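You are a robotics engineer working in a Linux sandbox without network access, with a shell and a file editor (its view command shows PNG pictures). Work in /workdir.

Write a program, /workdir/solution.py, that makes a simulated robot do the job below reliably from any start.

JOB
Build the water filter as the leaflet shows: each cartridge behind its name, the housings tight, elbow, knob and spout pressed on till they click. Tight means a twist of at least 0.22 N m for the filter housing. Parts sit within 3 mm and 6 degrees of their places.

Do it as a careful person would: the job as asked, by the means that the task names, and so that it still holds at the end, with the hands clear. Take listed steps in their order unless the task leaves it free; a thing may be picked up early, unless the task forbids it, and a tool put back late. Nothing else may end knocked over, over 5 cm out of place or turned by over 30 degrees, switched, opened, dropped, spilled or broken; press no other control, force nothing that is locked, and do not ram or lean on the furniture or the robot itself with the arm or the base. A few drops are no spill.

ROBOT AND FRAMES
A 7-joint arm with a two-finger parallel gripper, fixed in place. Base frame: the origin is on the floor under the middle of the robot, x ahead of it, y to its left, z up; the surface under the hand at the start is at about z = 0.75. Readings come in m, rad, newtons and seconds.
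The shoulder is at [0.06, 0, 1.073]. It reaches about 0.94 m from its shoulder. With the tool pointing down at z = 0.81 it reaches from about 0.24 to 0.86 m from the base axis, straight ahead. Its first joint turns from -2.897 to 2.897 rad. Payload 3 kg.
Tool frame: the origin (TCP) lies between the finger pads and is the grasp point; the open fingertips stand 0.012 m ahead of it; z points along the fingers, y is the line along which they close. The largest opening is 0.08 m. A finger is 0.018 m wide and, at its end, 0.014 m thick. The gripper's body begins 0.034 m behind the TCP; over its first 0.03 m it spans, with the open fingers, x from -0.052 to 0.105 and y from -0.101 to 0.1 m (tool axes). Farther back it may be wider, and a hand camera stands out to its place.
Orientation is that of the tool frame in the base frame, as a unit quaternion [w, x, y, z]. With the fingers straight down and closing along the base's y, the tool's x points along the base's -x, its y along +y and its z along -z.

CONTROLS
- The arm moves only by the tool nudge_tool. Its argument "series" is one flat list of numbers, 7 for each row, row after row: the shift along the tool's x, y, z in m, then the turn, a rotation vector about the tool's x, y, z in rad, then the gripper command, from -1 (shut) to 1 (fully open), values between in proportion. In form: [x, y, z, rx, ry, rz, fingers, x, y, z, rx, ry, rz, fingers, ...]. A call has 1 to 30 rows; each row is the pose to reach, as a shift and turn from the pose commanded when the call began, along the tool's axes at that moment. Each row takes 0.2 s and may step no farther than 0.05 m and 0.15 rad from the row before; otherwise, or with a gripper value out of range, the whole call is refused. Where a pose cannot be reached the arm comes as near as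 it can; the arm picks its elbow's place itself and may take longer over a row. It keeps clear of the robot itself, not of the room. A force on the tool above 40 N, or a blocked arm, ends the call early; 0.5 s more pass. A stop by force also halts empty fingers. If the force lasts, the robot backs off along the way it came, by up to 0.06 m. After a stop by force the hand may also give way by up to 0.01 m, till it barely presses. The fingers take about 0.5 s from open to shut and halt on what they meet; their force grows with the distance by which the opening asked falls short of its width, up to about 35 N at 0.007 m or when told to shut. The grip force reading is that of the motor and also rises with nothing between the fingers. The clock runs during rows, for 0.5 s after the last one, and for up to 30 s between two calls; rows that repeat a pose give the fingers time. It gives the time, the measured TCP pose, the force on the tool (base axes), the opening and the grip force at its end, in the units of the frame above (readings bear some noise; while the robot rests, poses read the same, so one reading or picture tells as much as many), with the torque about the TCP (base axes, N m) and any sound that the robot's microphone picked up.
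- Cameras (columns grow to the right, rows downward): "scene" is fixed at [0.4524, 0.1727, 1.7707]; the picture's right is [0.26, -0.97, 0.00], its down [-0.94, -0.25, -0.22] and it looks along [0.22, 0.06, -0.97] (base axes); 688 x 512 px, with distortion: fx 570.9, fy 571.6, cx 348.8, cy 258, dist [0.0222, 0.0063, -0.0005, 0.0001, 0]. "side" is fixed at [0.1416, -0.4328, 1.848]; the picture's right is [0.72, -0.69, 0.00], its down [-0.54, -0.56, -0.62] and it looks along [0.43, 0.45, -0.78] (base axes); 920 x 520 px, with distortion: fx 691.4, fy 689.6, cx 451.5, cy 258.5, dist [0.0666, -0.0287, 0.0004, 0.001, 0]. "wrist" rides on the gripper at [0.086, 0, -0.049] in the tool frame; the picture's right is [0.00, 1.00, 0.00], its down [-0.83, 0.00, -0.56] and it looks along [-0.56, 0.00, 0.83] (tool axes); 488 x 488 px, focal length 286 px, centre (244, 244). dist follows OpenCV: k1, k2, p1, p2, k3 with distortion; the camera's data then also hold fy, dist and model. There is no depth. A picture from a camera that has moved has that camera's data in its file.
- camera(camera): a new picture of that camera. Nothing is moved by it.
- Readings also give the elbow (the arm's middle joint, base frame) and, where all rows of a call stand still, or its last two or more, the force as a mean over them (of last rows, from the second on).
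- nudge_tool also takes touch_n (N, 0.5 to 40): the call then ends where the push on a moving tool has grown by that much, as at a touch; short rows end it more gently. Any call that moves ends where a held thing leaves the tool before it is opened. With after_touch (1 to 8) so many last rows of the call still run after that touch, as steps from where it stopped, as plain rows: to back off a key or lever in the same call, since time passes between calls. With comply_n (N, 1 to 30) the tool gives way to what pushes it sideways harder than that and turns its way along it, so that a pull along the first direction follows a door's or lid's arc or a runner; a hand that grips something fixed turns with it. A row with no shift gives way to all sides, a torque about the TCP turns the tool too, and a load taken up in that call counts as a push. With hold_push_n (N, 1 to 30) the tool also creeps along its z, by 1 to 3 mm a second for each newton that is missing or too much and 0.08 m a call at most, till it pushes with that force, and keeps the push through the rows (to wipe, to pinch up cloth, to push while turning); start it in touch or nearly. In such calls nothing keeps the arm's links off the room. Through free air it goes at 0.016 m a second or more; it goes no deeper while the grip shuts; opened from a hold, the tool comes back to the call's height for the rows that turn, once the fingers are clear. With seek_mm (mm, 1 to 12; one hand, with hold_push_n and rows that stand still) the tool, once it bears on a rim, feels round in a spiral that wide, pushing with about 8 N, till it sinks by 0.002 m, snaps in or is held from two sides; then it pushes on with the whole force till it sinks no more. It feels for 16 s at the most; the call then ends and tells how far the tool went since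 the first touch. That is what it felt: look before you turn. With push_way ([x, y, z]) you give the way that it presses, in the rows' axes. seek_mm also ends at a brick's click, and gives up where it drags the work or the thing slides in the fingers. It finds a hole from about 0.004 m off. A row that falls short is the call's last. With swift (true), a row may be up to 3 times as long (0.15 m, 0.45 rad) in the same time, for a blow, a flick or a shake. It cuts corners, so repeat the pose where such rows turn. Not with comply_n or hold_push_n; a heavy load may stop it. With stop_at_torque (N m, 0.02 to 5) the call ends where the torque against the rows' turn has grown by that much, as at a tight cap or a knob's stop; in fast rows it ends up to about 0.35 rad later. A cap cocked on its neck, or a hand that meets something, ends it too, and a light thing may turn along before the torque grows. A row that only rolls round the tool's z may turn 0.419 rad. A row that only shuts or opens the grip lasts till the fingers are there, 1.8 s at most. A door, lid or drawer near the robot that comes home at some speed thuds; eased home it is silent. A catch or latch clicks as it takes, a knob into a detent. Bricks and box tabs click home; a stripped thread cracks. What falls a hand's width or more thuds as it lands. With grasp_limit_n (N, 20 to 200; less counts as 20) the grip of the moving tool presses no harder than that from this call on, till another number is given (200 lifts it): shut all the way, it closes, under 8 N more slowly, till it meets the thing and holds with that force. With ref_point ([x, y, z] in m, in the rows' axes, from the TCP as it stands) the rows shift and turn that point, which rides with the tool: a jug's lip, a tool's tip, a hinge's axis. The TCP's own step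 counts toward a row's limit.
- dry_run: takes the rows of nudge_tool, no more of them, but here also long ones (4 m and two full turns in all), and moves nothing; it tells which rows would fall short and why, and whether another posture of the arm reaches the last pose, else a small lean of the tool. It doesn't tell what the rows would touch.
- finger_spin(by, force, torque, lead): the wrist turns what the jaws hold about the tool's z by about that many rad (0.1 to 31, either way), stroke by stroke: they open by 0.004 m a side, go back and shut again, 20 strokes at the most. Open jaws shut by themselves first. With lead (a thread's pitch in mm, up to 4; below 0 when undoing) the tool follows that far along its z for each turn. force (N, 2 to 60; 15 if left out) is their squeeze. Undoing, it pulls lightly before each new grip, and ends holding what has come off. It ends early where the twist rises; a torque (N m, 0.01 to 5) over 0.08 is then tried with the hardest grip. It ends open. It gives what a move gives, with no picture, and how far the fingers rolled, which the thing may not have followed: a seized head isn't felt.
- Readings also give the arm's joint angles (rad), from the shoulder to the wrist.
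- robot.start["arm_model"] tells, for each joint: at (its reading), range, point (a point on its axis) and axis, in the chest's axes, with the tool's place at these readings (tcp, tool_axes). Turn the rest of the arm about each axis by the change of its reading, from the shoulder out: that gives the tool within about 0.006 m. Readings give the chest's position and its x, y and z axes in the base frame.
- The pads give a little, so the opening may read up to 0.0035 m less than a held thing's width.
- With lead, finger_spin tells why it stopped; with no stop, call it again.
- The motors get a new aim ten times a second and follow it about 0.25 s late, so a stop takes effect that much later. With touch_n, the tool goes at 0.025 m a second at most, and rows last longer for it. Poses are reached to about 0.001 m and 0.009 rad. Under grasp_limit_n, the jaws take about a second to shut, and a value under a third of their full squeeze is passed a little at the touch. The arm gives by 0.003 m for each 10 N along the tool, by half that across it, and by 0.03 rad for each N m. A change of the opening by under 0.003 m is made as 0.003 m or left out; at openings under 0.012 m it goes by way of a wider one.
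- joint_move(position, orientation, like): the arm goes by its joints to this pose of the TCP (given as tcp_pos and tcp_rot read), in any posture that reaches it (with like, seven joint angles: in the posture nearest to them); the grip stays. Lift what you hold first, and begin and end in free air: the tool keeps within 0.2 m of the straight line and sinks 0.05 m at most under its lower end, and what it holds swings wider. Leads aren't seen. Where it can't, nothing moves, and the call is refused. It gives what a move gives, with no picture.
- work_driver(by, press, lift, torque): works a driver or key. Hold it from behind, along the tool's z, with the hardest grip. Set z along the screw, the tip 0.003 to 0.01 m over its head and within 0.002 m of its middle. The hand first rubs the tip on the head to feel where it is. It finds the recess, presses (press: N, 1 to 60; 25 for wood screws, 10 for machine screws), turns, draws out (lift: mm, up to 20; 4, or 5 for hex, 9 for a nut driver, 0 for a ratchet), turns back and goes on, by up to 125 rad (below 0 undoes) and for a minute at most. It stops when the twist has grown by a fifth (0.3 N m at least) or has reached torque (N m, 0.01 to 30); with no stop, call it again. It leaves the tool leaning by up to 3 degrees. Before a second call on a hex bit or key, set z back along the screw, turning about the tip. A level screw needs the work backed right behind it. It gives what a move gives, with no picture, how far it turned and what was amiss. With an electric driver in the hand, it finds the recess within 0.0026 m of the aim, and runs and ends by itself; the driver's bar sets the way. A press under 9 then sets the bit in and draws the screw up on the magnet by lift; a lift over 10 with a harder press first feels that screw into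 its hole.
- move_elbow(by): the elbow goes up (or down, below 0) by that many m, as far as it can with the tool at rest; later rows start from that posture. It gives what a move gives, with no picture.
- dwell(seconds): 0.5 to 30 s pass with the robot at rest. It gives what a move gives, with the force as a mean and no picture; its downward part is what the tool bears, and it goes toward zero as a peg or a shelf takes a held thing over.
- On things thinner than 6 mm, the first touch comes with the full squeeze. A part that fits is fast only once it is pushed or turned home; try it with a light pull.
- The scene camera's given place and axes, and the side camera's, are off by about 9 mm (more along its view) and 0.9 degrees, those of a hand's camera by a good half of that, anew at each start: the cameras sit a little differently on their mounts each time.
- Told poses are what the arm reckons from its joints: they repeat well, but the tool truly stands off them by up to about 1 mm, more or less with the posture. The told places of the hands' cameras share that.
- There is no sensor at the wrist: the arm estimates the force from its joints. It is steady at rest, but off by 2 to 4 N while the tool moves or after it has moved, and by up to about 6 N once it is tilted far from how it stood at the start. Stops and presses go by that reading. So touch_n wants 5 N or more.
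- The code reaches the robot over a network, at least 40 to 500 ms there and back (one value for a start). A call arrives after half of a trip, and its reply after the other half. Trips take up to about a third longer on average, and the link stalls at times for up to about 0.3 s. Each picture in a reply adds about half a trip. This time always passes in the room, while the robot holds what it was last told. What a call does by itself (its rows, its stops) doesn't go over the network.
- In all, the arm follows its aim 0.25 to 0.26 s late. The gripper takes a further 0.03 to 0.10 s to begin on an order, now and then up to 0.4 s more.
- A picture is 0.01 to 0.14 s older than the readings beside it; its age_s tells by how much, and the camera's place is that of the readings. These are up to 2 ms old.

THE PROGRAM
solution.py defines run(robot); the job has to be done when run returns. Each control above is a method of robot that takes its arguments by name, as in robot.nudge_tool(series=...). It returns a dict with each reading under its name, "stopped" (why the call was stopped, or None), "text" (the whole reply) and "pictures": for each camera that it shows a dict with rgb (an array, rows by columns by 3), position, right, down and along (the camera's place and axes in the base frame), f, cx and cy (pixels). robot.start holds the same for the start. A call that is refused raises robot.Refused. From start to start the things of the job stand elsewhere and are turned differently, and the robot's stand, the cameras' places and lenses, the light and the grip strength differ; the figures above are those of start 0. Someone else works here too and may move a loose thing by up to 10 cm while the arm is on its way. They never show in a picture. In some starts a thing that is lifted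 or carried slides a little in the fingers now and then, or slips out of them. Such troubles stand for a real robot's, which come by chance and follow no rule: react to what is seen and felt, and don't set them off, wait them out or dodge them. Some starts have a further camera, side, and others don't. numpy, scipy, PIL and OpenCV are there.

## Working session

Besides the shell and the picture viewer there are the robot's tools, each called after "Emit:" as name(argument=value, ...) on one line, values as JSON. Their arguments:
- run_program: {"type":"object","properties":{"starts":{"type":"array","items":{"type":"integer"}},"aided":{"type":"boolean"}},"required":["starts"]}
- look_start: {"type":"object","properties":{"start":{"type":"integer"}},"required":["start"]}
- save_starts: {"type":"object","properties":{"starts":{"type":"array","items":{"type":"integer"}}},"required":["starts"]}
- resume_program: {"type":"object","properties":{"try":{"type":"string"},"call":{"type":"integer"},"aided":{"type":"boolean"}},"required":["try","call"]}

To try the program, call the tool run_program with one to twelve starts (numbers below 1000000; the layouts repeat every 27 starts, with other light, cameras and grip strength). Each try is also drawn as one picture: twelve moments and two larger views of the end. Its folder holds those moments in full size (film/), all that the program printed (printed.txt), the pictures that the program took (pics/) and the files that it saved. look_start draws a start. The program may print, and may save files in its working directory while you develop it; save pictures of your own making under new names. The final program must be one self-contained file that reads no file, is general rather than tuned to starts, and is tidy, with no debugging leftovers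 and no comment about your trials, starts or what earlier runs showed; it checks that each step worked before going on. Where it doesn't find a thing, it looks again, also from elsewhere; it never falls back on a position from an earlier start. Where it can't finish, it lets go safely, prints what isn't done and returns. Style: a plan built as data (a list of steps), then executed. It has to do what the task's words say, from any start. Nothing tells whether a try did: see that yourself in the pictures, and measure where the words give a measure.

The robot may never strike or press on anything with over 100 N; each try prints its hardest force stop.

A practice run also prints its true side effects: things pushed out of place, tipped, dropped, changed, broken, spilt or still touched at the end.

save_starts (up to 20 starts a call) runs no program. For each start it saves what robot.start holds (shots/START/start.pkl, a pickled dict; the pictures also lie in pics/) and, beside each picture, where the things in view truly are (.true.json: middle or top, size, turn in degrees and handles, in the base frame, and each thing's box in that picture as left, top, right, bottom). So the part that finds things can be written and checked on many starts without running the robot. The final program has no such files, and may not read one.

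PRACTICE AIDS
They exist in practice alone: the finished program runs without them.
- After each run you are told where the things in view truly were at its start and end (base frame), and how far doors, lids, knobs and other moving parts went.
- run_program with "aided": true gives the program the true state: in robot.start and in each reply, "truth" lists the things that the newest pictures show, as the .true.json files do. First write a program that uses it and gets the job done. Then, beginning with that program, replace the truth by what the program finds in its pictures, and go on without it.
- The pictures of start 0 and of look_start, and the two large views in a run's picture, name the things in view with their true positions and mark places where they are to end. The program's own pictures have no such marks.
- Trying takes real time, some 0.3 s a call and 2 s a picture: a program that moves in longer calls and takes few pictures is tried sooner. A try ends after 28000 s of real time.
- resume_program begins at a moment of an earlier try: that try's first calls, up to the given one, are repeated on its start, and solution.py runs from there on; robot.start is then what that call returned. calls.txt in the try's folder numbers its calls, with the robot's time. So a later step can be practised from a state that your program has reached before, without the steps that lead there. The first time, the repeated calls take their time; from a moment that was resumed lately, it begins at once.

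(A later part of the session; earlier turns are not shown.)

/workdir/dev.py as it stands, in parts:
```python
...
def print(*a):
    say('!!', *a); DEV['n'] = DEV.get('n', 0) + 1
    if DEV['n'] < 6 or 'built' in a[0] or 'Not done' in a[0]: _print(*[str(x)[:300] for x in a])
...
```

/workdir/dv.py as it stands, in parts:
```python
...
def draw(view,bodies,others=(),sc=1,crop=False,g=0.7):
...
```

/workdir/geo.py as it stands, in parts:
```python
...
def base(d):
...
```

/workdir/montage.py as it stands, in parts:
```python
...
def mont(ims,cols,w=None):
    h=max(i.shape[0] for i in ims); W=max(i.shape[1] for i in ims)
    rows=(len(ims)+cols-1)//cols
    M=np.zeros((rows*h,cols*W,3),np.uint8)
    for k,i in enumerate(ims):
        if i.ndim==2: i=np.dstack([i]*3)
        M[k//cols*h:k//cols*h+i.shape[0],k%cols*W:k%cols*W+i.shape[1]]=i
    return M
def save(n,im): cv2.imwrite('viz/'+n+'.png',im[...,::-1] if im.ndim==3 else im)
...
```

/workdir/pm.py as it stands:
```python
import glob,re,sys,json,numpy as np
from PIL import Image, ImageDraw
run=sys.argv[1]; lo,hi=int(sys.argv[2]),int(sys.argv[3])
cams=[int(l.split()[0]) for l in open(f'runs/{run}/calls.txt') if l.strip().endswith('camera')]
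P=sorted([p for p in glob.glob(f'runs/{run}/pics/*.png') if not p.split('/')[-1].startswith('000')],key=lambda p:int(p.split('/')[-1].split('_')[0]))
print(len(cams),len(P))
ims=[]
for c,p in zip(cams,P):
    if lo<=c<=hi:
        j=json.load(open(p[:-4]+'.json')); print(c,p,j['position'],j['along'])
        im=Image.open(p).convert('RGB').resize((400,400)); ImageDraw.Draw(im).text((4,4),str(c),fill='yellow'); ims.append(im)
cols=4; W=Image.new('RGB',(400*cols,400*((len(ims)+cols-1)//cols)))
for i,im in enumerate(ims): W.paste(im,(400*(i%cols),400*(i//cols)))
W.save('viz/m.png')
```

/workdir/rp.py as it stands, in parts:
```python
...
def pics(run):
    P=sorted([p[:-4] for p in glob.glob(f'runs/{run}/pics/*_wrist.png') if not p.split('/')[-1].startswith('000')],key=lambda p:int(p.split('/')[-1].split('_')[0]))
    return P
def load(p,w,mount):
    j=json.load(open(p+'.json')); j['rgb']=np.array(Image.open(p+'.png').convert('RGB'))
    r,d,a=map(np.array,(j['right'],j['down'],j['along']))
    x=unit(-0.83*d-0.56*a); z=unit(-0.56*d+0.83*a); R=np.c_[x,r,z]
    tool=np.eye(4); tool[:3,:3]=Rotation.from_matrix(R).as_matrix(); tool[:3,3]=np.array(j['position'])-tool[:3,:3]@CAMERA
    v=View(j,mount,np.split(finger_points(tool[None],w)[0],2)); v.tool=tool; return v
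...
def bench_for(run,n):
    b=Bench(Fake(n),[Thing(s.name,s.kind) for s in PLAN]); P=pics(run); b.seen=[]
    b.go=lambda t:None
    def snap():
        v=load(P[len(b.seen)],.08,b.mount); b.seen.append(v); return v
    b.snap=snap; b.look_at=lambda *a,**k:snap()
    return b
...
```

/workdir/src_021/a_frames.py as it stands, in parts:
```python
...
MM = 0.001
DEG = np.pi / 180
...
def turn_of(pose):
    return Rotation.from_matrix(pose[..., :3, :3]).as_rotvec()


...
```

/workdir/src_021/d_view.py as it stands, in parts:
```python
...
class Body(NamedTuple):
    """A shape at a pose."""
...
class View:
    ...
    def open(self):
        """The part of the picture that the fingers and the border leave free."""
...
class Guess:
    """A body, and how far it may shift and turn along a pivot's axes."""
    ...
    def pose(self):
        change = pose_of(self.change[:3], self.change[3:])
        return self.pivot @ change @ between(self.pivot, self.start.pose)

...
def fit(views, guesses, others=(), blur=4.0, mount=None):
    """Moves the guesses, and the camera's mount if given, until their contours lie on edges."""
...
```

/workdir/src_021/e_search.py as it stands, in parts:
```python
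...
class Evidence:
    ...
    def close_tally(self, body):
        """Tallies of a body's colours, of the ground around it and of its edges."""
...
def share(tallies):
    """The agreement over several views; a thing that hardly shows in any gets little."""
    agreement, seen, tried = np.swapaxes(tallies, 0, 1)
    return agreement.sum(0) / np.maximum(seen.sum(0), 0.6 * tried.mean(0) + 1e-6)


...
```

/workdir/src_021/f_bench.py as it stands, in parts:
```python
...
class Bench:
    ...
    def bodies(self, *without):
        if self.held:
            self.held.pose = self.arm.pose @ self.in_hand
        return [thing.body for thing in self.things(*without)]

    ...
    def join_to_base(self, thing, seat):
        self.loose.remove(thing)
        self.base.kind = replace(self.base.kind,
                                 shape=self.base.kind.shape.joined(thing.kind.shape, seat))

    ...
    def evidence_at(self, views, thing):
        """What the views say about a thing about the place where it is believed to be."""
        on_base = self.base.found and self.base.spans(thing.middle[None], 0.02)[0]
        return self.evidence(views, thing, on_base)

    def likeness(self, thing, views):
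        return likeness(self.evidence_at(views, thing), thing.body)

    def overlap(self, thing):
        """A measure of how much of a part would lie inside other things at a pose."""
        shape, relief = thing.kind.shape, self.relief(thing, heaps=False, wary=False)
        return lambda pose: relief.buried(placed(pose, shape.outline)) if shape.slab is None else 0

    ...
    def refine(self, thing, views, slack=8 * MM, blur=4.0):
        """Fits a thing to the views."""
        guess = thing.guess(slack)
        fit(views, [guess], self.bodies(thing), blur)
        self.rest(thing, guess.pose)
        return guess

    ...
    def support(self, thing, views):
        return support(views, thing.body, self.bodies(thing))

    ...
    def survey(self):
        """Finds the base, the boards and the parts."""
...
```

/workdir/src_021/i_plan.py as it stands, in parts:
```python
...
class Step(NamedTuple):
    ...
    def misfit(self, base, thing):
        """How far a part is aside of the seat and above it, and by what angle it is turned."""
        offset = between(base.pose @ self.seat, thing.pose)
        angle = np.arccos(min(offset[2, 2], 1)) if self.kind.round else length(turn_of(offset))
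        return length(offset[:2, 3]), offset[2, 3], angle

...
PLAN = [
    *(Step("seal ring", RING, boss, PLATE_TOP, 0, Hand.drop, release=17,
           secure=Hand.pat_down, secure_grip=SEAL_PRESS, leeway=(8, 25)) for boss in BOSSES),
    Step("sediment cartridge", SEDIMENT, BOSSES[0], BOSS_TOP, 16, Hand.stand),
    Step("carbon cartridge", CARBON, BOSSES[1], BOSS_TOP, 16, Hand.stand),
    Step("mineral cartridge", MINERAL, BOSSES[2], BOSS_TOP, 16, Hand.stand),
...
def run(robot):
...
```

Emit:
run_program(starts=[108,109,110,111,112,113,114,115,116])

```text
start 108: the program ran to its end; ended at 1380 s after 540 calls; force stops 0; side effects: none; picture: runs/023_start108/film.png
truly, at the start (base frame, m): filter base middle [0.643, 0.201, 0.779], turned -17.0 degrees; seal ring middle [0.577, 0.424, 0.768], turned 90.0 degrees; sediment cartridge middle [0.773, 0.524, 0.803], turned 90.0 degrees; seal ring middle [0.675, 0.424, 0.768], turned 90.0 degrees; carbon cartridge middle [0.577, 0.524, 0.803], turned 90.0 degrees; seal ring middle [0.773, 0.424, 0.768], turned 90.0 degrees; mineral cartridge middle [0.675, 0.524, 0.803], turned 90.0 degrees; filter housing middle [0.562, -0.042, 0.822], turned 89.0 degrees; filter housing middle [0.643, -0.042, 0.822], turned 8.0 degrees; filter housing middle [0.771, -0.047, 0.822], turned 53.0 degrees; inlet elbow middle [0.53, -0.154, 0.767], turned -119.0 degrees; valve knob middle [0.628, -0.137, 0.768], turned -79.0 degrees; filter spout middle [0.742, -0.153, 0.844], turned -92.0 degrees; housing board middle [0.659, -0.092, 0.762], turned -91.0 degrees
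truly, at the end (base frame, m): filter base middle [0.643, 0.201, 0.779], turned -19.0 degrees; seal ring middle [0.569, 0.257, 0.78], turned 88.0 degrees; sediment cartridge middle [0.569, 0.255, 0.837], turned -109.0 degrees; seal ring middle [0.735, 0.201, 0.78], turned 130.0 degrees; carbon cartridge middle [0.652, 0.227, 0.837], turned -123.0 degrees; seal ring middle [0.652, 0.228, 0.78], turned -109.0 degrees; mineral cartridge middle [0.736, 0.2, 0.837], turned -167.0 degrees; filter housing middle [0.736, 0.2, 0.846], turned 104.0 degrees; filter housing middle [0.569, 0.256, 0.846], turned -6.0 degrees; filter housing middle [0.652, 0.228, 0.846], turned 113.0 degrees; inlet elbow middle [0.523, 0.183, 0.8], turned -19.0 degrees; valve knob middle [0.629, 0.158, 0.794], turned -37.0 degrees; filter spout middle [0.722, 0.098, 0.865], turned -20.0 degrees; filter leaflet middle [0.95, 0.193, 0.883], turned -91.0 degrees; housing board middle [0.659, -0.092, 0.762], turned -91.0 degrees
The water filter is built.

start 109: the program ran to its end; ended at 2181 s after 921 calls; force stops 0; side effects: none; picture: runs/023_start109/film.png
truly, at the start (base frame, m): filter base middle [0.642, 0.096, 0.779], turned -32.0 degrees; seal ring middle [0.575, 0.316, 0.768], turned 92.0 degrees; sediment cartridge middle [0.785, 0.419, 0.803], turned 155.0 degrees; seal ring middle [0.673, 0.318, 0.768], turned 92.0 degrees; carbon cartridge middle [0.572, 0.416, 0.803], turned 92.0 degrees; seal ring middle [0.771, 0.321, 0.768], turned 92.0 degrees; mineral cartridge middle [0.689, 0.423, 0.803], turned 6.0 degrees; filter housing middle [0.574, -0.128, 0.822], turned -171.0 degrees; filter housing middle [0.658, -0.118, 0.822], turned 91.0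 degrees; filter housing middle [0.763, -0.134, 0.822], turned 34.0 degrees; inlet elbow middle [0.549, -0.225, 0.78], turned -89.0 degrees; valve knob middle [0.648, -0.224, 0.768], turned 91.0 degrees; filter spout middle [0.744, -0.223, 0.844], turned -89.0 degrees; cartridge board middle [0.671, 0.366, 0.758], turned -88.0 degrees
truly, at the end (base frame, m): filter base middle [0.642, 0.096, 0.779], turned -32.0 degrees; seal ring middle [0.732, 0.075, 0.78], turned -44.0 degrees; sediment cartridge middle [0.582, 0.166, 0.837], turned 94.0 degrees; seal ring middle [0.656, 0.12, 0.78], turned 59.0 degrees; carbon cartridge middle [0.657, 0.121, 0.837], turned 75.0 degrees; seal ring middle [0.582, 0.166, 0.78], turned 134.0 degrees; mineral cartridge middle [0.732, 0.074, 0.837], turned 154.0 degrees; filter housing middle [0.574, -0.128, 0.822], turned -171.0 degrees; filter housing middle [0.658, -0.118, 0.822], turned 91.0 degrees; filter housing middle [0.763, -0.134, 0.822], turned 34.0 degrees; inlet elbow middle [0.549, -0.225, 0.78], turned -89.0 degrees; valve knob middle [0.648, -0.224, 0.768], turned 91.0 degrees; filter spout middle [0.744, -0.223, 0.844], turned -89.0 degrees; napkin middle [0.616, 0.564, 0.77], its own corners [[0.641, 0.544, 0.751], [0.505, 0.536, 0.77], [0.535, 0.582, 0.814], [0.758, 0.584, 0.756]], 21% lying open; cartridge board middle [0.671, 0.366, 0.758], turned -88.0 degrees
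seal ring: the fingers did not close on it as they should
mineral cartridge: the mineral cartridge is nowhere to be seen
mineral cartridge: the mineral cartridge is nowhere to be seen
mineral cartridge: the mineral cartridge is nowhere to be seen
mineral cartridge: the mineral cartridge is nowhere to be seen
mineral cartridge: the mineral cartridge is nowhere to be seen
mineral cartridge: the mineral cartridge is nowhere to be seen
mineral cartridge: the mineral cartridge is nowhere to be seen
mineral cartridge: the mineral cartridge is nowhere to be seen
mineral cartridge: the mineral cartridge is nowhere to be seen
mineral cartridge: the mineral cartridge is nowhere to be seen
mineral cartridge: the mineral cartridge is nowhere to be seen
Not done: mineral cartridge, housing, housing, housing, elbow, knob, spout

start 110: the program ran to its end; ended at 1725 s after 622 calls; force stops 0; side effects: none; picture: runs/023_start110/film.png
truly, at the start (base frame, m): filter base middle [0.66, 0.139, 0.779], turned 15.0 degrees; seal ring middle [0.617, 0.354, 0.768], turned 96.0 degrees; sediment cartridge middle [0.791, 0.461, 0.803], turned -125.0 degrees; seal ring middle [0.714, 0.364, 0.768], turned 96.0 degrees; carbon cartridge middle [0.607, 0.453, 0.803], turned 96.0 degrees; seal ring middle [0.812, 0.374, 0.768], turned 96.0 degrees; mineral cartridge middle [0.704, 0.463, 0.803], turned 96.0 degrees; filter housing middle [0.624, -0.09, 0.822], turned 87.0 degrees; filter housing middle [0.722, -0.095, 0.822], turned 87.0 degrees; filter housing middle [0.826, -0.093, 0.822], turned 137.0 degrees; inlet elbow middle [0.594, -0.185, 0.767], turned -140.0 degrees; valve knob middle [0.705, -0.2, 0.768], turned 87.0 degrees; filter spout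 middle [0.801, -0.205, 0.844], turned -93.0 degrees; cartridge board middle [0.71, 0.412, 0.758], turned -84.0 degrees
truly, at the end (base frame, m): filter base middle [0.658, 0.14, 0.779], turned 16.0 degrees; seal ring middle [0.734, 0.192, 0.78], turned -3.0 degrees; sediment cartridge middle [0.566, 0.142, 0.837], turned -135.0 degrees; seal ring middle [0.65, 0.167, 0.78], turned -25.0 degrees; carbon cartridge middle [0.651, 0.166, 0.837], turned -144.0 degrees; seal ring middle [0.566, 0.142, 0.78], turned 51.0 degrees; mineral cartridge middle [0.734, 0.191, 0.837], turned -113.0 degrees; filter housing middle [0.735, 0.192, 0.846], turned 9.0 degrees; filter housing middle [0.566, 0.142, 0.846], turned 92.0 degrees; filter housing middle [0.65, 0.167, 0.846], turned 14.0 degrees; inlet elbow middle [0.57, 0.056, 0.8], turned 16.0 degrees; valve knob middle [0.671, 0.096, 0.794], turned -107.0 degrees; filter spout middle [0.782, 0.1, 0.865], turned 16.0 degrees; filter leaflet middle [0.995, 0.147, 0.883], turned -90.0 degrees; housing board middle [0.719, -0.143, 0.762], turned -93.0 degrees
elbow: the part slipped from the fingers
The water filter is built.

start 111: the program ran to its end; ended at 1732 s after 609 calls; force stops 1, the hardest at 40 N; side effects: none; picture: runs/023_start111/film.png
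truly, at the start (base frame, m): filter base middle [0.66, 0.089, 0.779], turned 157.0 degrees; seal ring middle [0.577, 0.324, 0.768], turned 90.0 degrees; sediment cartridge middle [0.773, 0.424, 0.803], turned 90.0 degrees; seal ring middle [0.675, 0.324, 0.768], turned 90.0 degrees; carbon cartridge middle [0.595, 0.438, 0.803], turned -32.0 degrees; seal ring middle [0.773, 0.324, 0.768], turned 90.0 degrees; mineral cartridge middle [0.675, 0.424, 0.803], turned 90.0 degrees; filter housing middle [0.555, -0.129, 0.822], turned 92.0 degrees; filter housing middle [0.653, -0.126, 0.822], turned 92.0 degrees; filter housing middle [0.758, -0.109, 0.822], turned -78.0 degrees; inlet elbow middle [0.532, -0.221, 0.767], turned -163.0 degrees; valve knob middle [0.634, -0.217, 0.768], turned -127.0 degrees; filter spout middle [0.741, -0.229, 0.844], turned -88.0 degrees
truly, at the end (base frame, m): filter base middle [0.587, 0.077, 0.779], turned 150.0 degrees; seal ring middle [0.497, 0.097, 0.78], turned 44.0 degrees; sediment cartridge middle [0.65, 0.009, 0.837], turned -14.0 degrees; seal ring middle [0.65, 0.01, 0.78], turned -74.0 degrees; carbon cartridge middle [0.574, 0.053, 0.837], turned -31.0 degrees; seal ring middle [0.573, 0.053, 0.78], turned -88.0 degrees; mineral cartridge middle [0.498, 0.097, 0.837], turned 46.0 degrees; filter housing middle [0.497, 0.097, 0.846], turned 19.0 degrees; filter housing middle [0.65, 0.009, 0.846], turned -42.0 degrees; filter housing middle [0.574, 0.053, 0.846], turned 30.0 degrees; inlet elbow middle [0.709, 0.073, 0.8], turned 151.0 degrees; valve knob middle [0.61, 0.117, 0.794], turned 127.0 degrees; filter spout middle [0.53, 0.194, 0.865], turned 150.0 degrees; cartridge board middle [0.675, 0.372, 0.758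], turned -90.0 degrees; filter leaflet middle [0.95, 0.132, 0.883], turned -89.0 degrees
The water filter is built.

start 112: the program ran to its end; ended at 1402 s after 503 calls; force stops 0; side effects: none; picture: runs/023_start112/film.png
truly, at the start (base frame, m): filter base middle [0.616, 0.14, 0.779], turned -44.0 degrees; seal ring middle [0.568, 0.373, 0.768], turned 91.0 degrees; sediment cartridge middle [0.763, 0.476, 0.803], turned 91.0 degrees; seal ring middle [0.666, 0.374, 0.768], turned 91.0 degrees; carbon cartridge middle [0.567, 0.473, 0.803], turned 91.0 degrees; seal ring middle [0.764, 0.376, 0.768], turned 91.0 degrees; mineral cartridge middle [0.649, 0.462, 0.803], turned -61.0 degrees; filter housing middle [0.566, -0.116, 0.822], turned 20.0 degrees; filter housing middle [0.648, -0.099, 0.822], turned 94.0 degrees; filter housing middle [0.746, -0.093, 0.822], turned 94.0 degrees; inlet elbow middle [0.559, -0.232, 0.767], turned -43.0 degrees; valve knob middle [0.656, -0.203, 0.768], turned -149.0 degrees; filter spout middle [0.738, -0.2, 0.844], turned -87.0 degrees; housing board middle [0.651, -0.147, 0.762], turned -86.0 degrees; checked towel middle [0.654, -0.35, 0.773], its own corners [[0.659, -0.344, 0.751], [0.725, -0.278, 0.756], [0.62, -0.344, 0.78], [0.523, -0.328, 0.751]], 20% lying open
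truly, at the end (base frame, m): filter base middle [0.616, 0.139, 0.779], turned -44.0 degrees; seal ring middle [0.698, 0.098, 0.78], turned 92.0 degrees; sediment cartridge middle [0.573, 0.22, 0.837], turned -14.0 degrees; seal ring middle [0.572, 0.221, 0.78], turned -107.0 degrees; carbon cartridge middle [0.636, 0.159, 0.837], turned 121.0 degrees; seal ring middle [0.635, 0.16, 0.78], turned -104.0 degrees; mineral cartridge middle [0.698, 0.098, 0.837], turned -46.0 degrees; filter housing middle [0.698, 0.098, 0.846], turned 97.0 degrees; filter housing middle [0.572, 0.221, 0.846], turned 110.0 degrees; filter housing middle [0.635, 0.159, 0.846], turned 126.0 degrees; inlet elbow middle [0.499, 0.174, 0.8], turned -44.0 degrees; valve knob middle [0.584, 0.106, 0.794], turned -42.0 degrees; filter spout middle [0.642, 0.012, 0.865], turned -45.0 degrees; filter leaflet middle [0.953, 0.137, 0.883], turned -90.0 degrees; housing board middle [0.651, -0.147, 0.762], turned -86.0 degrees
The water filter is built.

start 113: the program ran to its end; ended at 1427 s after 578 calls; force stops 0; side effects: none; picture: runs/023_start113/film.png
truly, at the start (base frame, m): filter base middle [0.47, 0.528, 0.779], turned 3.0 degrees; seal ring middle [0.25, 0.637, 0.768], turned 135.0 degrees; sediment cartridge middle [0.317, 0.846, 0.803], turned 135.0 degrees; seal ring middle [0.319, 0.706, 0.768], turned 135.0 degrees; carbon cartridge middle [0.194, 0.718, 0.803], turned 29.0 degrees; seal ring middle [0.388, 0.776, 0.768], turned 135.0 degrees; mineral cartridge middle [0.264, 0.769, 0.803], turned -81.0 degrees; filter housing middle [0.572, 0.277, 0.822], turned 140.0 degrees; filter housing middle [0.634, 0.353, 0.822], turned 140.0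 degrees; filter housing middle [0.697, 0.428, 0.822], turned 140.0 degrees; inlet elbow middle [0.645, 0.2, 0.78], turned -40.0 degrees; valve knob middle [0.708, 0.276, 0.768], turned 140.0 degrees; filter spout middle [0.765, 0.377, 0.767], turned -130.0 degrees; cartridge board middle [0.285, 0.74, 0.758], turned -45.0 degrees; napkin middle [0.108, 0.835, 0.77], its own corners [[0.14, 0.838, 0.751], [0.049, 0.736, 0.77], [0.038, 0.79, 0.814], [0.194, 0.949, 0.756]], 21% lying open
truly, at the end (base frame, m): filter base middle [0.466, 0.529, 0.779], turned 5.0 degrees; seal ring middle [0.463, 0.556, 0.78], turned -131.0 degrees; sediment cartridge middle [0.377, 0.549, 0.837], turned -130.0 degrees; seal ring middle [0.376, 0.549, 0.78], turned 20.0 degrees; carbon cartridge middle [0.464, 0.556, 0.837], turned 169.0 degrees; seal ring middle [0.551, 0.564, 0.78], turned 37.0 degrees; mineral cartridge middle [0.551, 0.564, 0.837], turned -61.0 degrees; filter housing middle [0.552, 0.564, 0.846], turned -91.0 degrees; filter housing middle [0.376, 0.549, 0.846], turned 174.0 degrees; filter housing middle [0.464, 0.556, 0.846], turned -50.0 degrees; inlet elbow middle [0.363, 0.464, 0.8], turned 5.0 degrees; valve knob middle [0.47, 0.483, 0.794], turned 176.0 degrees; filter spout middle [0.58, 0.465, 0.865], turned 4.0 degrees; filter leaflet middle [0.656, 0.758, 0.883], turned -44.0 degrees; housing board middle [0.671, 0.322, 0.762], turned -40.0 degrees
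The water filter is built.

start 114: the program ran to its end; ended at 1308 s after 515 calls; force stops 0; side effects: none; picture: runs/023_start114/film.png
truly, at the start (base frame, m): filter base middle [0.679, 0.069, 0.779], turned -22.0 degrees; seal ring middle [0.577, 0.324, 0.768], turned 90.0 degrees; sediment cartridge middle [0.773, 0.424, 0.803], turned 90.0 degrees; seal ring middle [0.675, 0.324, 0.768], turned 90.0 degrees; carbon cartridge middle [0.589, 0.428, 0.803], turned -156.0 degrees; seal ring middle [0.773, 0.324, 0.768], turned 90.0 degrees; mineral cartridge middle [0.677, 0.443, 0.803], turned 169.0 degrees; filter housing middle [0.553, -0.134, 0.822], turned 93.0 degrees; filter housing middle [0.65, -0.13, 0.822], turned 93.0 degrees; filter housing middle [0.746, -0.11, 0.822], turned -138.0 degrees; inlet elbow middle [0.545, -0.241, 0.78], turned -87.0 degrees; valve knob middle [0.628, -0.232, 0.768], turned -63.0 degrees; filter spout middle [0.74, -0.232, 0.844], turned -87.0 degrees; housing board middle [0.653, -0.178, 0.762], turned -87.0 degrees
truly, at the end (base frame, m): filter base middle [0.678, 0.068, 0.779], turned -23.0 degrees; seal ring middle [0.689, 0.094, 0.78], turned 92.0 degrees; sediment cartridge middle [0.608, 0.128, 0.837], turned -22.0 degrees; seal ring middle [0.608, 0.127, 0.78], turned 37.0 degrees; carbon cartridge middle [0.689, 0.094, 0.837], turned -58.0 degrees; seal ring middle [0.77, 0.061, 0.78], turned 23.0 degrees; mineral cartridge middle [0.77, 0.06, 0.837], turned -168.0 degrees; filter housing middle [0.77, 0.06, 0.846], turned 12.0 degrees; filter housing middle [0.608, 0.128, 0.846], turned 65.0 degrees; filter housing middle [0.689, 0.094, 0.846], turned 110.0 degrees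; inlet elbow middle [0.557, 0.058, 0.8], turned -23.0 degrees; valve knob middle [0.661, 0.026, 0.794], turned 49.0 degrees; filter spout middle [0.75, -0.04, 0.865], turned -23.0 degrees; housing board middle [0.653, -0.178, 0.762], turned -87.0 degrees; filter leaflet middle [0.95, 0.159, 0.883], turned -90.0 degrees; checked towel middle [0.654, -0.4, 0.773], its own corners [[0.659, -0.394, 0.751], [0.725, -0.328, 0.756], [0.62, -0.394, 0.78], [0.523, -0.378, 0.751]], 20% lying open
The water filter is built.

start 115: the program ran to its end; ended at 1533 s after 582 calls; force stops 0; side effects: none; picture: runs/023_start115/film.png
truly, at the start (base frame, m): filter base middle [0.778, 0.045, 0.779], turned 80.0 degrees; seal ring middle [0.609, 0.273, 0.768], turned 90.0 degrees; sediment cartridge middle [0.804, 0.374, 0.803], turned 90.0 degrees; seal ring middle [0.707, 0.273, 0.768], turned 90.0 degrees; carbon cartridge middle [0.608, 0.373, 0.803], turned 90.0 degrees; seal ring middle [0.805, 0.274, 0.768], turned 90.0 degrees; mineral cartridge middle [0.706, 0.373, 0.803], turned 90.0 degrees; filter housing middle [0.62, -0.175, 0.822], turned 9.0 degrees; filter housing middle [0.709, -0.188, 0.822], turned 91.0 degrees; filter housing middle [0.807, -0.186, 0.822], turned 91.0 degrees; inlet elbow middle [0.601, -0.297, 0.78], turned -89.0 degrees; valve knob middle [0.7, -0.295, 0.768], turned 91.0 degrees; filter spout middle [0.801, -0.301, 0.768], turned -10.0 degrees
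truly, at the end (base frame, m): filter base middle [0.661, 0.039, 0.779], turned 83.0 degrees; seal ring middle [0.622, -0.044, 0.78], turned 105.0 degrees; sediment cartridge middle [0.622, -0.044, 0.837], turned 24.0 degrees; seal ring middle [0.633, 0.043, 0.78], turned -52.0 degrees; carbon cartridge middle [0.634, 0.043, 0.837], turned -37.0 degrees; seal ring middle [0.643, 0.13, 0.78], turned 115.0 degrees; mineral cartridge middle [0.644, 0.131, 0.837], turned -112.0 degrees; filter housing middle [0.633, 0.043, 0.846], turned -58.0 degrees; filter housing middle [0.622, -0.045, 0.846], turned -138.0 degrees; filter housing middle [0.643, 0.13, 0.846], turned -21.0 degrees; inlet elbow middle [0.703, -0.074, 0.8], turned 84.0 degrees; valve knob middle [0.706, 0.034, 0.794], turned -110.0 degrees; filter spout middle [0.746, 0.138, 0.865], turned 83.0 degrees; filter leaflet middle [0.986, 0.106, 0.883], turned -89.0 degrees; cartridge board middle [0.707, 0.321, 0.758], turned -90.0 degrees
The water filter is built.

start 116: the program ran to its end; ended at 1423 s after 511 calls; force stops 0; side effects: none; picture: runs/023_start116/film.png
truly, at the start (base frame, m): filter base middle [0.74, 0.041, 0.779], turned -97.0 degrees; seal ring middle [0.627, 0.274, 0.768], turned 90.0 degrees; sediment cartridge middle [0.823, 0.374, 0.803], turned 90.0 degrees; seal ring middle [0.725, 0.274, 0.768], turned 90.0 degrees; carbon cartridge middle [0.627, 0.374, 0.803], turned 90.0 degrees; seal ring middle [0.823, 0.274, 0.768], turned 90.0 degrees; mineral cartridge middle [0.743, 0.39, 0.803], turned -169.0 degrees; filter housing middle [0.609, -0.192, 0.822], turned 93.0 degrees; filter housing middle [0.702, -0.208, 0.822], turned -24.0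 degrees; filter housing middle [0.804, -0.183, 0.822], turned 93.0 degrees; inlet elbow middle [0.601, -0.298, 0.78], turned -87.0 degrees; valve knob middle [0.709, -0.302, 0.768], turned -167.0 degrees; filter spout middle [0.795, -0.29, 0.844], turned -88.0 degrees
truly, at the end (base frame, m): filter base middle [0.742, 0.041, 0.779], turned -97.0 degrees; seal ring middle [0.781, 0.125, 0.78], turned 173.0 degrees; sediment cartridge middle [0.78, 0.124, 0.837], turned 127.0 degrees; seal ring middle [0.77, 0.037, 0.78], turned 141.0 degrees; carbon cartridge middle [0.769, 0.037, 0.837], turned -157.0 degrees; seal ring middle [0.758, -0.05, 0.78], turned 68.0 degrees; mineral cartridge middle [0.758, -0.049, 0.837], turned -146.0 degrees; filter housing middle [0.781, 0.124, 0.846], turned 104.0 degrees; filter housing middle [0.77, 0.037, 0.846], turned 60.0 degrees; filter housing middle [0.758, -0.05, 0.846], turned 85.0 degrees; inlet elbow middle [0.7, 0.155, 0.8], turned -97.0 degrees; valve knob middle [0.696, 0.047, 0.794], turned -129.0 degrees; filter spout middle [0.656, -0.057, 0.865], turned -98.0 degrees; filter leaflet middle [0.995, 0.047, 0.883], turned -90.0 degrees; housing board middle [0.709, -0.236, 0.762], turned -87.0 degrees; cartridge board middle [0.725, 0.322, 0.758], turned -90.0 degrees
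The water filter is built.
```

```bash
cd /workdir && export OMP_NUM_THREADS=1 && grep -E "dwell|finger_spin" runs/023_start109/calls.txt | head; python3 pm.py 023_start109 225 300 | cut -c1-120
```

```text
290 290
227 runs/023_start109/pics/262_wrist.png [0.6326, 0.3567, 0.9204] [-0.3909, 0.3901, -0.8337]
232 runs/023_start109/pics/267_wrist.png [0.6335, 0.355, 0.8799] [-0.3975, 0.3941, -0.8287]
234 runs/023_start109/pics/269_wrist.png [0.6333, 0.3547, 0.905] [-0.3978, 0.3938, -0.8287]
237 runs/023_start109/pics/272_wrist.png [0.6981, 0.0446, 0.9371] [-0.2633, 0.4975, -0.8266]
239 runs/023_start109/pics/274_wrist.png [0.6981, 0.0463, 0.9351] [-0.2678, 0.4918, -0.8285]
248 runs/023_start109/pics/284_wrist.png [0.6564, 0.0388, 1.0919] [-0.1084, 0.4875, -0.8664]
251 runs/023_start109/pics/287_wrist.png [0.7625, 0.2272, 1.0595] [-0.5499, -0.4814, -0.6825]
254 runs/023_start109/pics/290_wrist.png [0.7477, 0.481, 1.0575] [-0.397, -0.3217, -0.8596]
261 runs/023_start109/pics/298_wrist.png [0.6152, 0.4667, 0.9186] [0.4933, -0.2852, -0.8218]
265 runs/023_start109/pics/302_wrist.png [0.6153, 0.4657, 0.8796] [0.4905, -0.2764, -0.8265]
267 runs/023_start109/pics/304_wrist.png [0.6151, 0.4652, 0.905] [0.4904, -0.2765, -0.8264]
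272 runs/023_start109/pics/309_wrist.png [0.7741, -0.0013, 0.9369] [-0.2649, 0.4912, -0.8298]
274 runs/023_start109/pics/311_wrist.png [0.7738, 0.0001, 0.9365] [-0.265, 0.4914, -0.8296]
282 runs/023_start109/pics/320_wrist.png [0.7329, -0.0081, 1.0928] [-0.1139, 0.4921, -0.8631]
285 runs/023_start109/pics/323_wrist.png [0.838, 0.1805, 1.0603] [-0.5906, -0.3868, -0.7082]
288 runs/023_start109/pics/326_wrist.png [0.8168, 0.0753, 1.0922] [-0.5161, 0.0001, -0.8565]
291 runs/023_start109/pics/329_wrist.png [0.8389, 0.0753, 1.0935] [-0.5151, -0.0038, -0.8571]
294 runs/023_start109/pics/333_wrist.png [0.7341, 0.2638, 1.0522] [-0.1828, -0.6569, -0.7315]
298 runs/023_start109/pics/337_wrist.png [0.5998, -0.0606, 1.0516] [0.4746, 0.5524, -0.6853]
300 runs/023_start109/pics/339_wrist.png [0.7332, -0.1158, 1.0527] [0.0023, 0.7294, -0.6842]
```

View /workdir/viz/m.png

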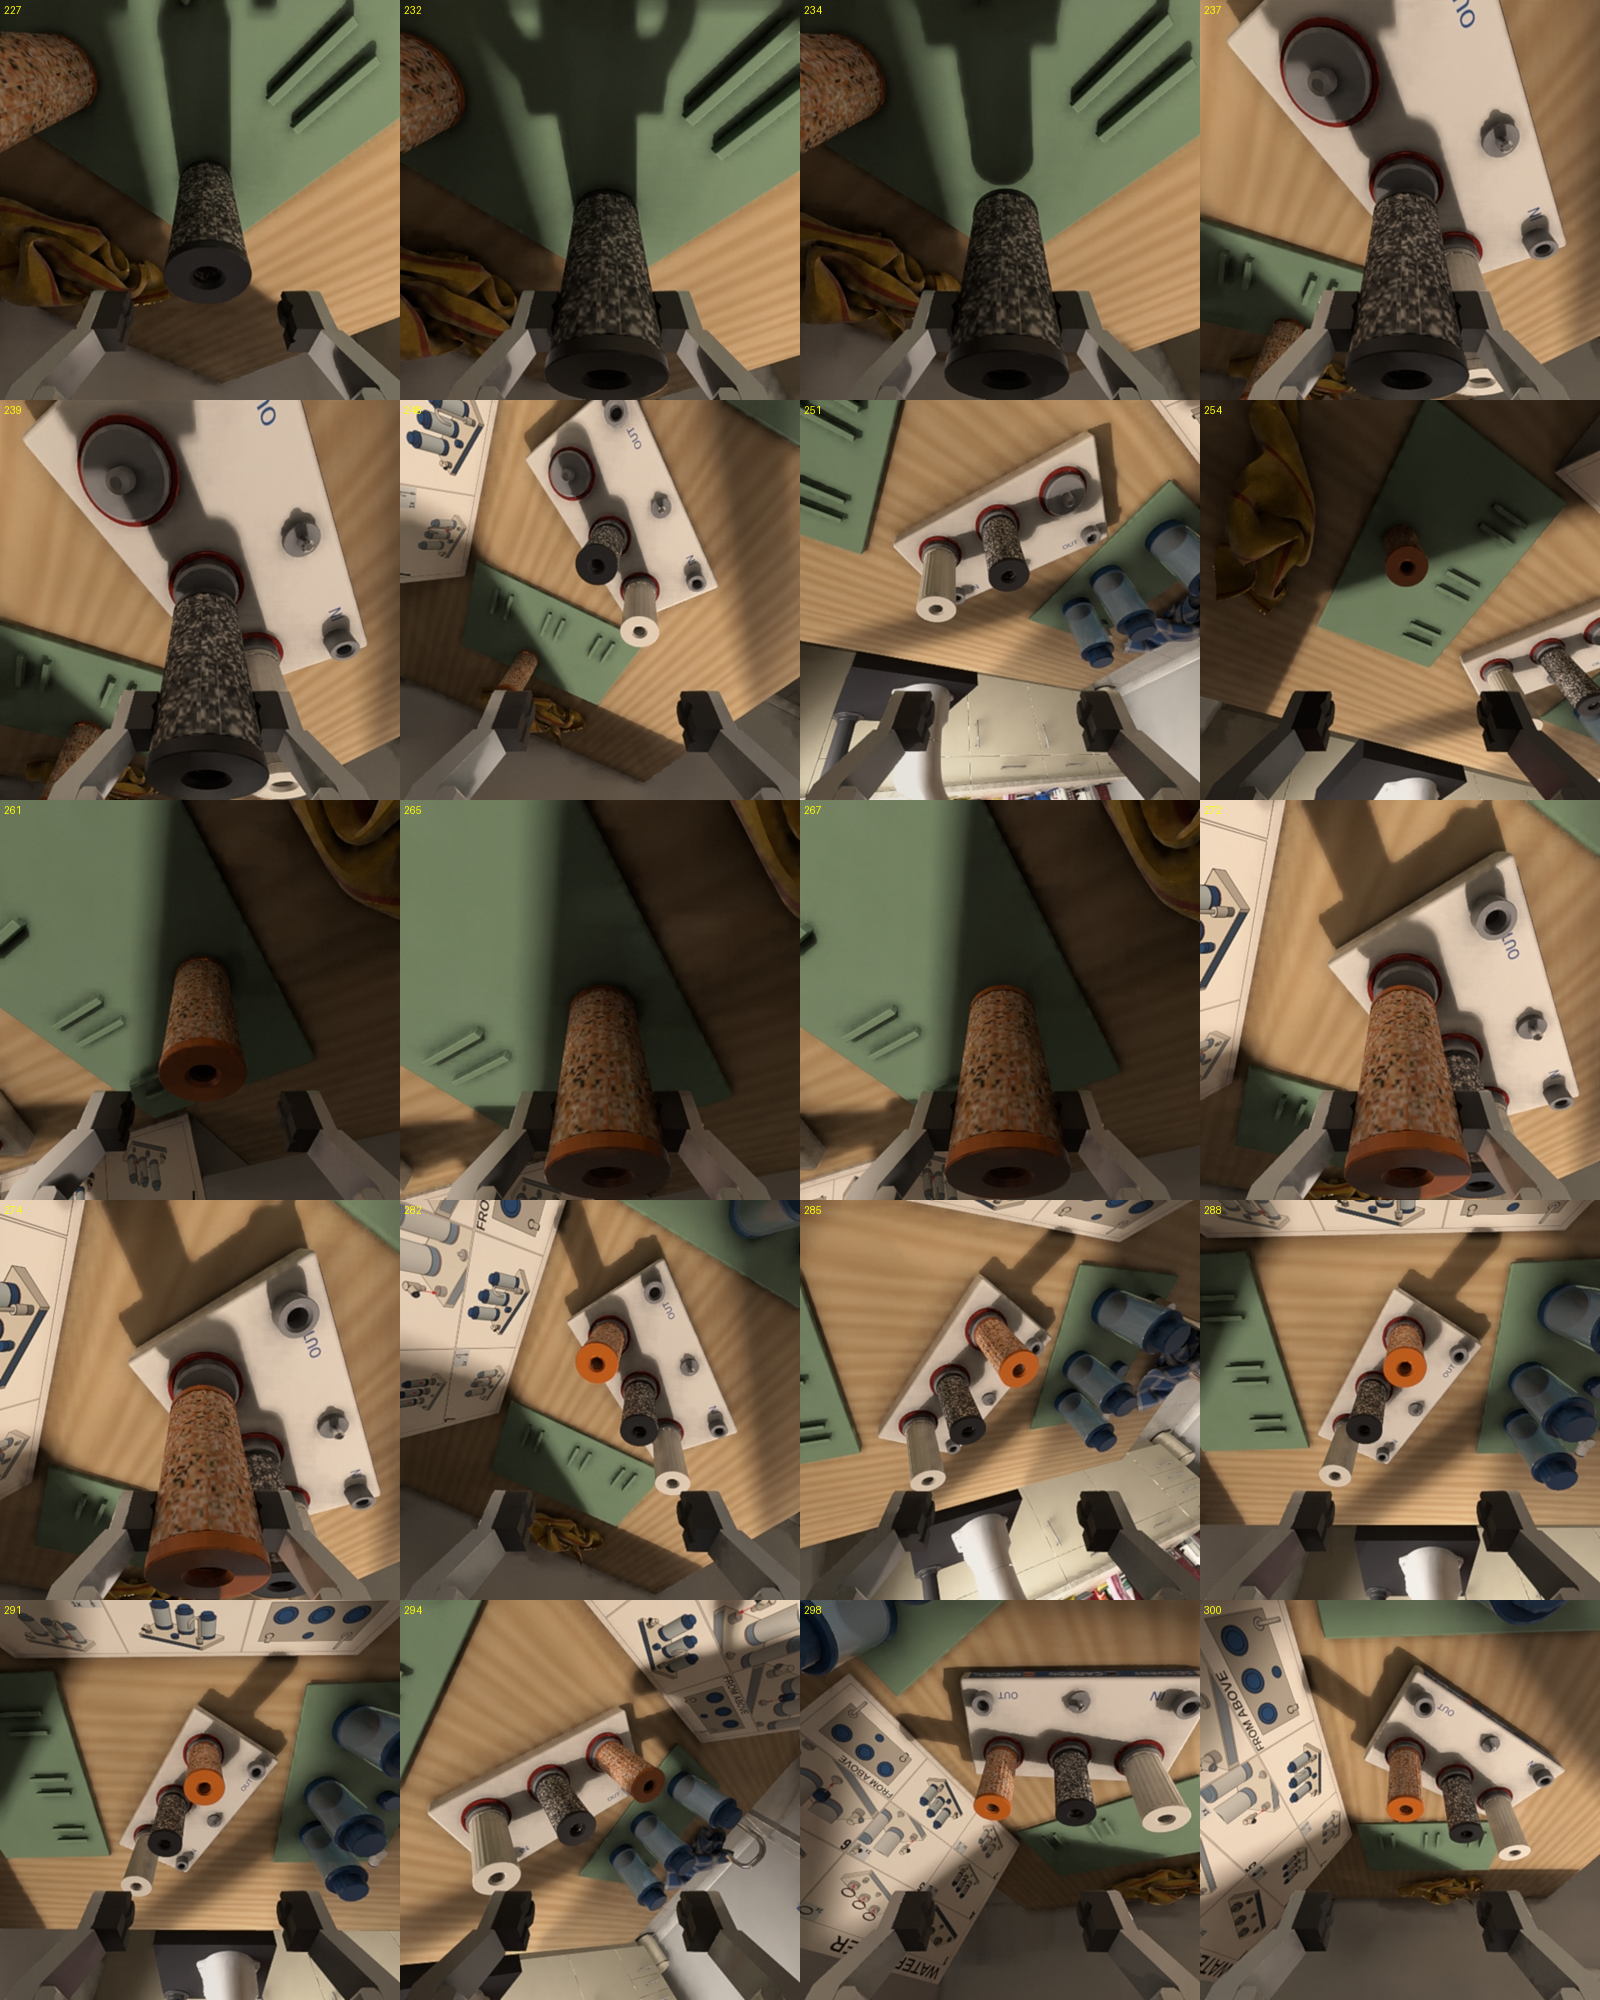

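Emit:
save_starts(starts=[108,109,110,111,112,113,114,115,116])

```text
shots/108: start.pkl, pics/000_scene.true.json, pics/000_wrist.true.json, pics/000_side.true.json
shots/109: start.pkl, pics/000_scene.true.json, pics/000_wrist.true.json, pics/000_side.true.json
shots/110: start.pkl, pics/000_scene.true.json, pics/000_wrist.true.json, pics/000_side.true.json
shots/111: start.pkl, pics/000_scene.true.json, pics/000_wrist.true.json, pics/000_side.true.json
shots/112: start.pkl, pics/000_scene.true.json, pics/000_wrist.true.json, pics/000_side.true.json
shots/113: start.pkl, pics/000_scene.true.json, pics/000_wrist.true.json, pics/000_side.true.json
shots/114: start.pkl, pics/000_scene.true.json, pics/000_wrist.true.json, pics/000_side.true.json
shots/115: start.pkl, pics/000_scene.true.json, pics/000_wrist.true.json, pics/000_side.true.json
shots/116: start.pkl, pics/000_scene.true.json, pics/000_wrist.true.json, pics/000_side.true.json
```

```bash
cd /workdir && export OMP_NUM_THREADS=1 && cat >> rp.py <<'E'
class Stop(Exception): pass
def surveyed(run):
    n=int(run.split('start')[1]); b=bench_for(run,n); f=f'/tmp/sv_{run}.pkl'
    if not os.path.exists(f):
        def loc(t): raise Stop
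        b.locate=loc
        try: b.survey()
        except Stop: pass
        pickle.dump(([(t.pose,t.found) for t in (b.base,*b.boards,*b.loose)],b.mount.offset,b.mount.cast,b.fence),open(f,'wb'))
        b=bench_for(run,n)
    S,b.mount.offset,b.mount.cast,b.fence=pickle.load(open(f,'rb'))
    for t,(p,fd) in zip((b.base,*b.boards,*b.loose),S): t.pose,t.found=p,fd
    cams=[int(l.split()[0]) for l in open(f'runs/{run}/calls.txt') if l.strip().endswith('camera')]
    P=dict(zip(cams,pics(run)))
    b.view=lambda c,w=.064: load(P[c],w,b.mount)
    return b
E
cat > t42.py <<'E'
from rp import *
b=surveyed('023_start109'); print('mount',b.mount.offset[:3,3]*1000,np.degrees(turn_of(b.mount.offset)),b.mount.cast,'base',b.base.pose[:3,3])
for st in PLAN[:5]: b.join_to_base(next(t for t in b.loose if t.kind is st.kind),st.seat)
st=PLAN[5]; th=next(t for t in b.loose if t.kind is st.kind); base=b.base
th.pose=base.pose@st.seat; views=[b.view(282),b.view(285)]
print(b.refine(base,views).support,base.pose[:3,3])
doubt=[1.5*MM,1.5*MM,th.kind.rise,1.5*DEG,1.5*DEG,4*DEG]; p=base.pose@st.seat
for blur in (4,3,2,1.5):
    g=Guess(Body(th.kind.shape,p),p,doubt); fit(views,[g],b.bodies(th),blur); th.pose=g.pose
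    print(blur,g.support,np.array(st.misfit(base,th))*[1000,1000,57.3],g.change[:3]*1000)
    if blur==4: g4=g
print('support at seat',support(views,Body(th.kind.shape,p),b.bodies(th)))
for c in (282,285,288,291,294,298,300):
    v=b.view(c); th.pose=p; ev=b.evidence_at([v],th); T=[e.close_tally(th.body) for e in ev]
    print(c,'like',round(b.likeness(th,[v]),2),[round(float(share(x)[0]),2) for x in zip(*T)],'sup',round(b.support(th,[v]),2),'overlap',b.overlap(th)(p))
save('m',mont([draw(v,[x],crop=500) for x in (g4.body,Body(th.kind.shape,p)) for v in views]+[draw(v,[base.body],crop=500) for v in views],3))
E
python3 t42.py
```

```text
mount [-1.235 -5.26  -4.597] [ 0.073 -0.7    0.527] [ 0.169 -0.008] base [0.642 0.095 0.751]
0.6682712384596406 [0.643 0.096 0.751]
4 0.6355572570201504 [ 1.248 -0.948  0.423] [ 0.684 -1.043 -0.948]
3 0.6334499466771834 [ 2.92  -0.909  1.539] [ 2.569  1.387 -0.909]
2 0.6322132946438462 [ 1.193 -0.875  0.397] [ 0.704 -0.962 -0.875]
1.5 0.6520979186391443 [ 1.025 -1.041  0.846] [-0.219 -1.001 -1.041]
support at seat 0.5636281074928904
282 like 0.15 [0.12, 0.72, 0.53] sup 0.64 overlap 0.0
285 like 0.48 [0.65, 0.77, 0.58] sup 0.49 overlap 0.0
288 like 0.23 [0.22, 0.73, 0.63] sup 0.65 overlap 0.0
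291 like 0.35 [0.38, 0.77, 0.68] sup 0.63 overlap 0.0
294 like 0.43 [0.52, 0.79, 0.64] sup 0.57 overlap 0.0
298 like 0.52 [0.74, 0.6, 0.66] sup 0.58 overlap 0.0
300 like 0.66 [0.77, 0.91, 0.71] sup 0.63 overlap 0.0
```

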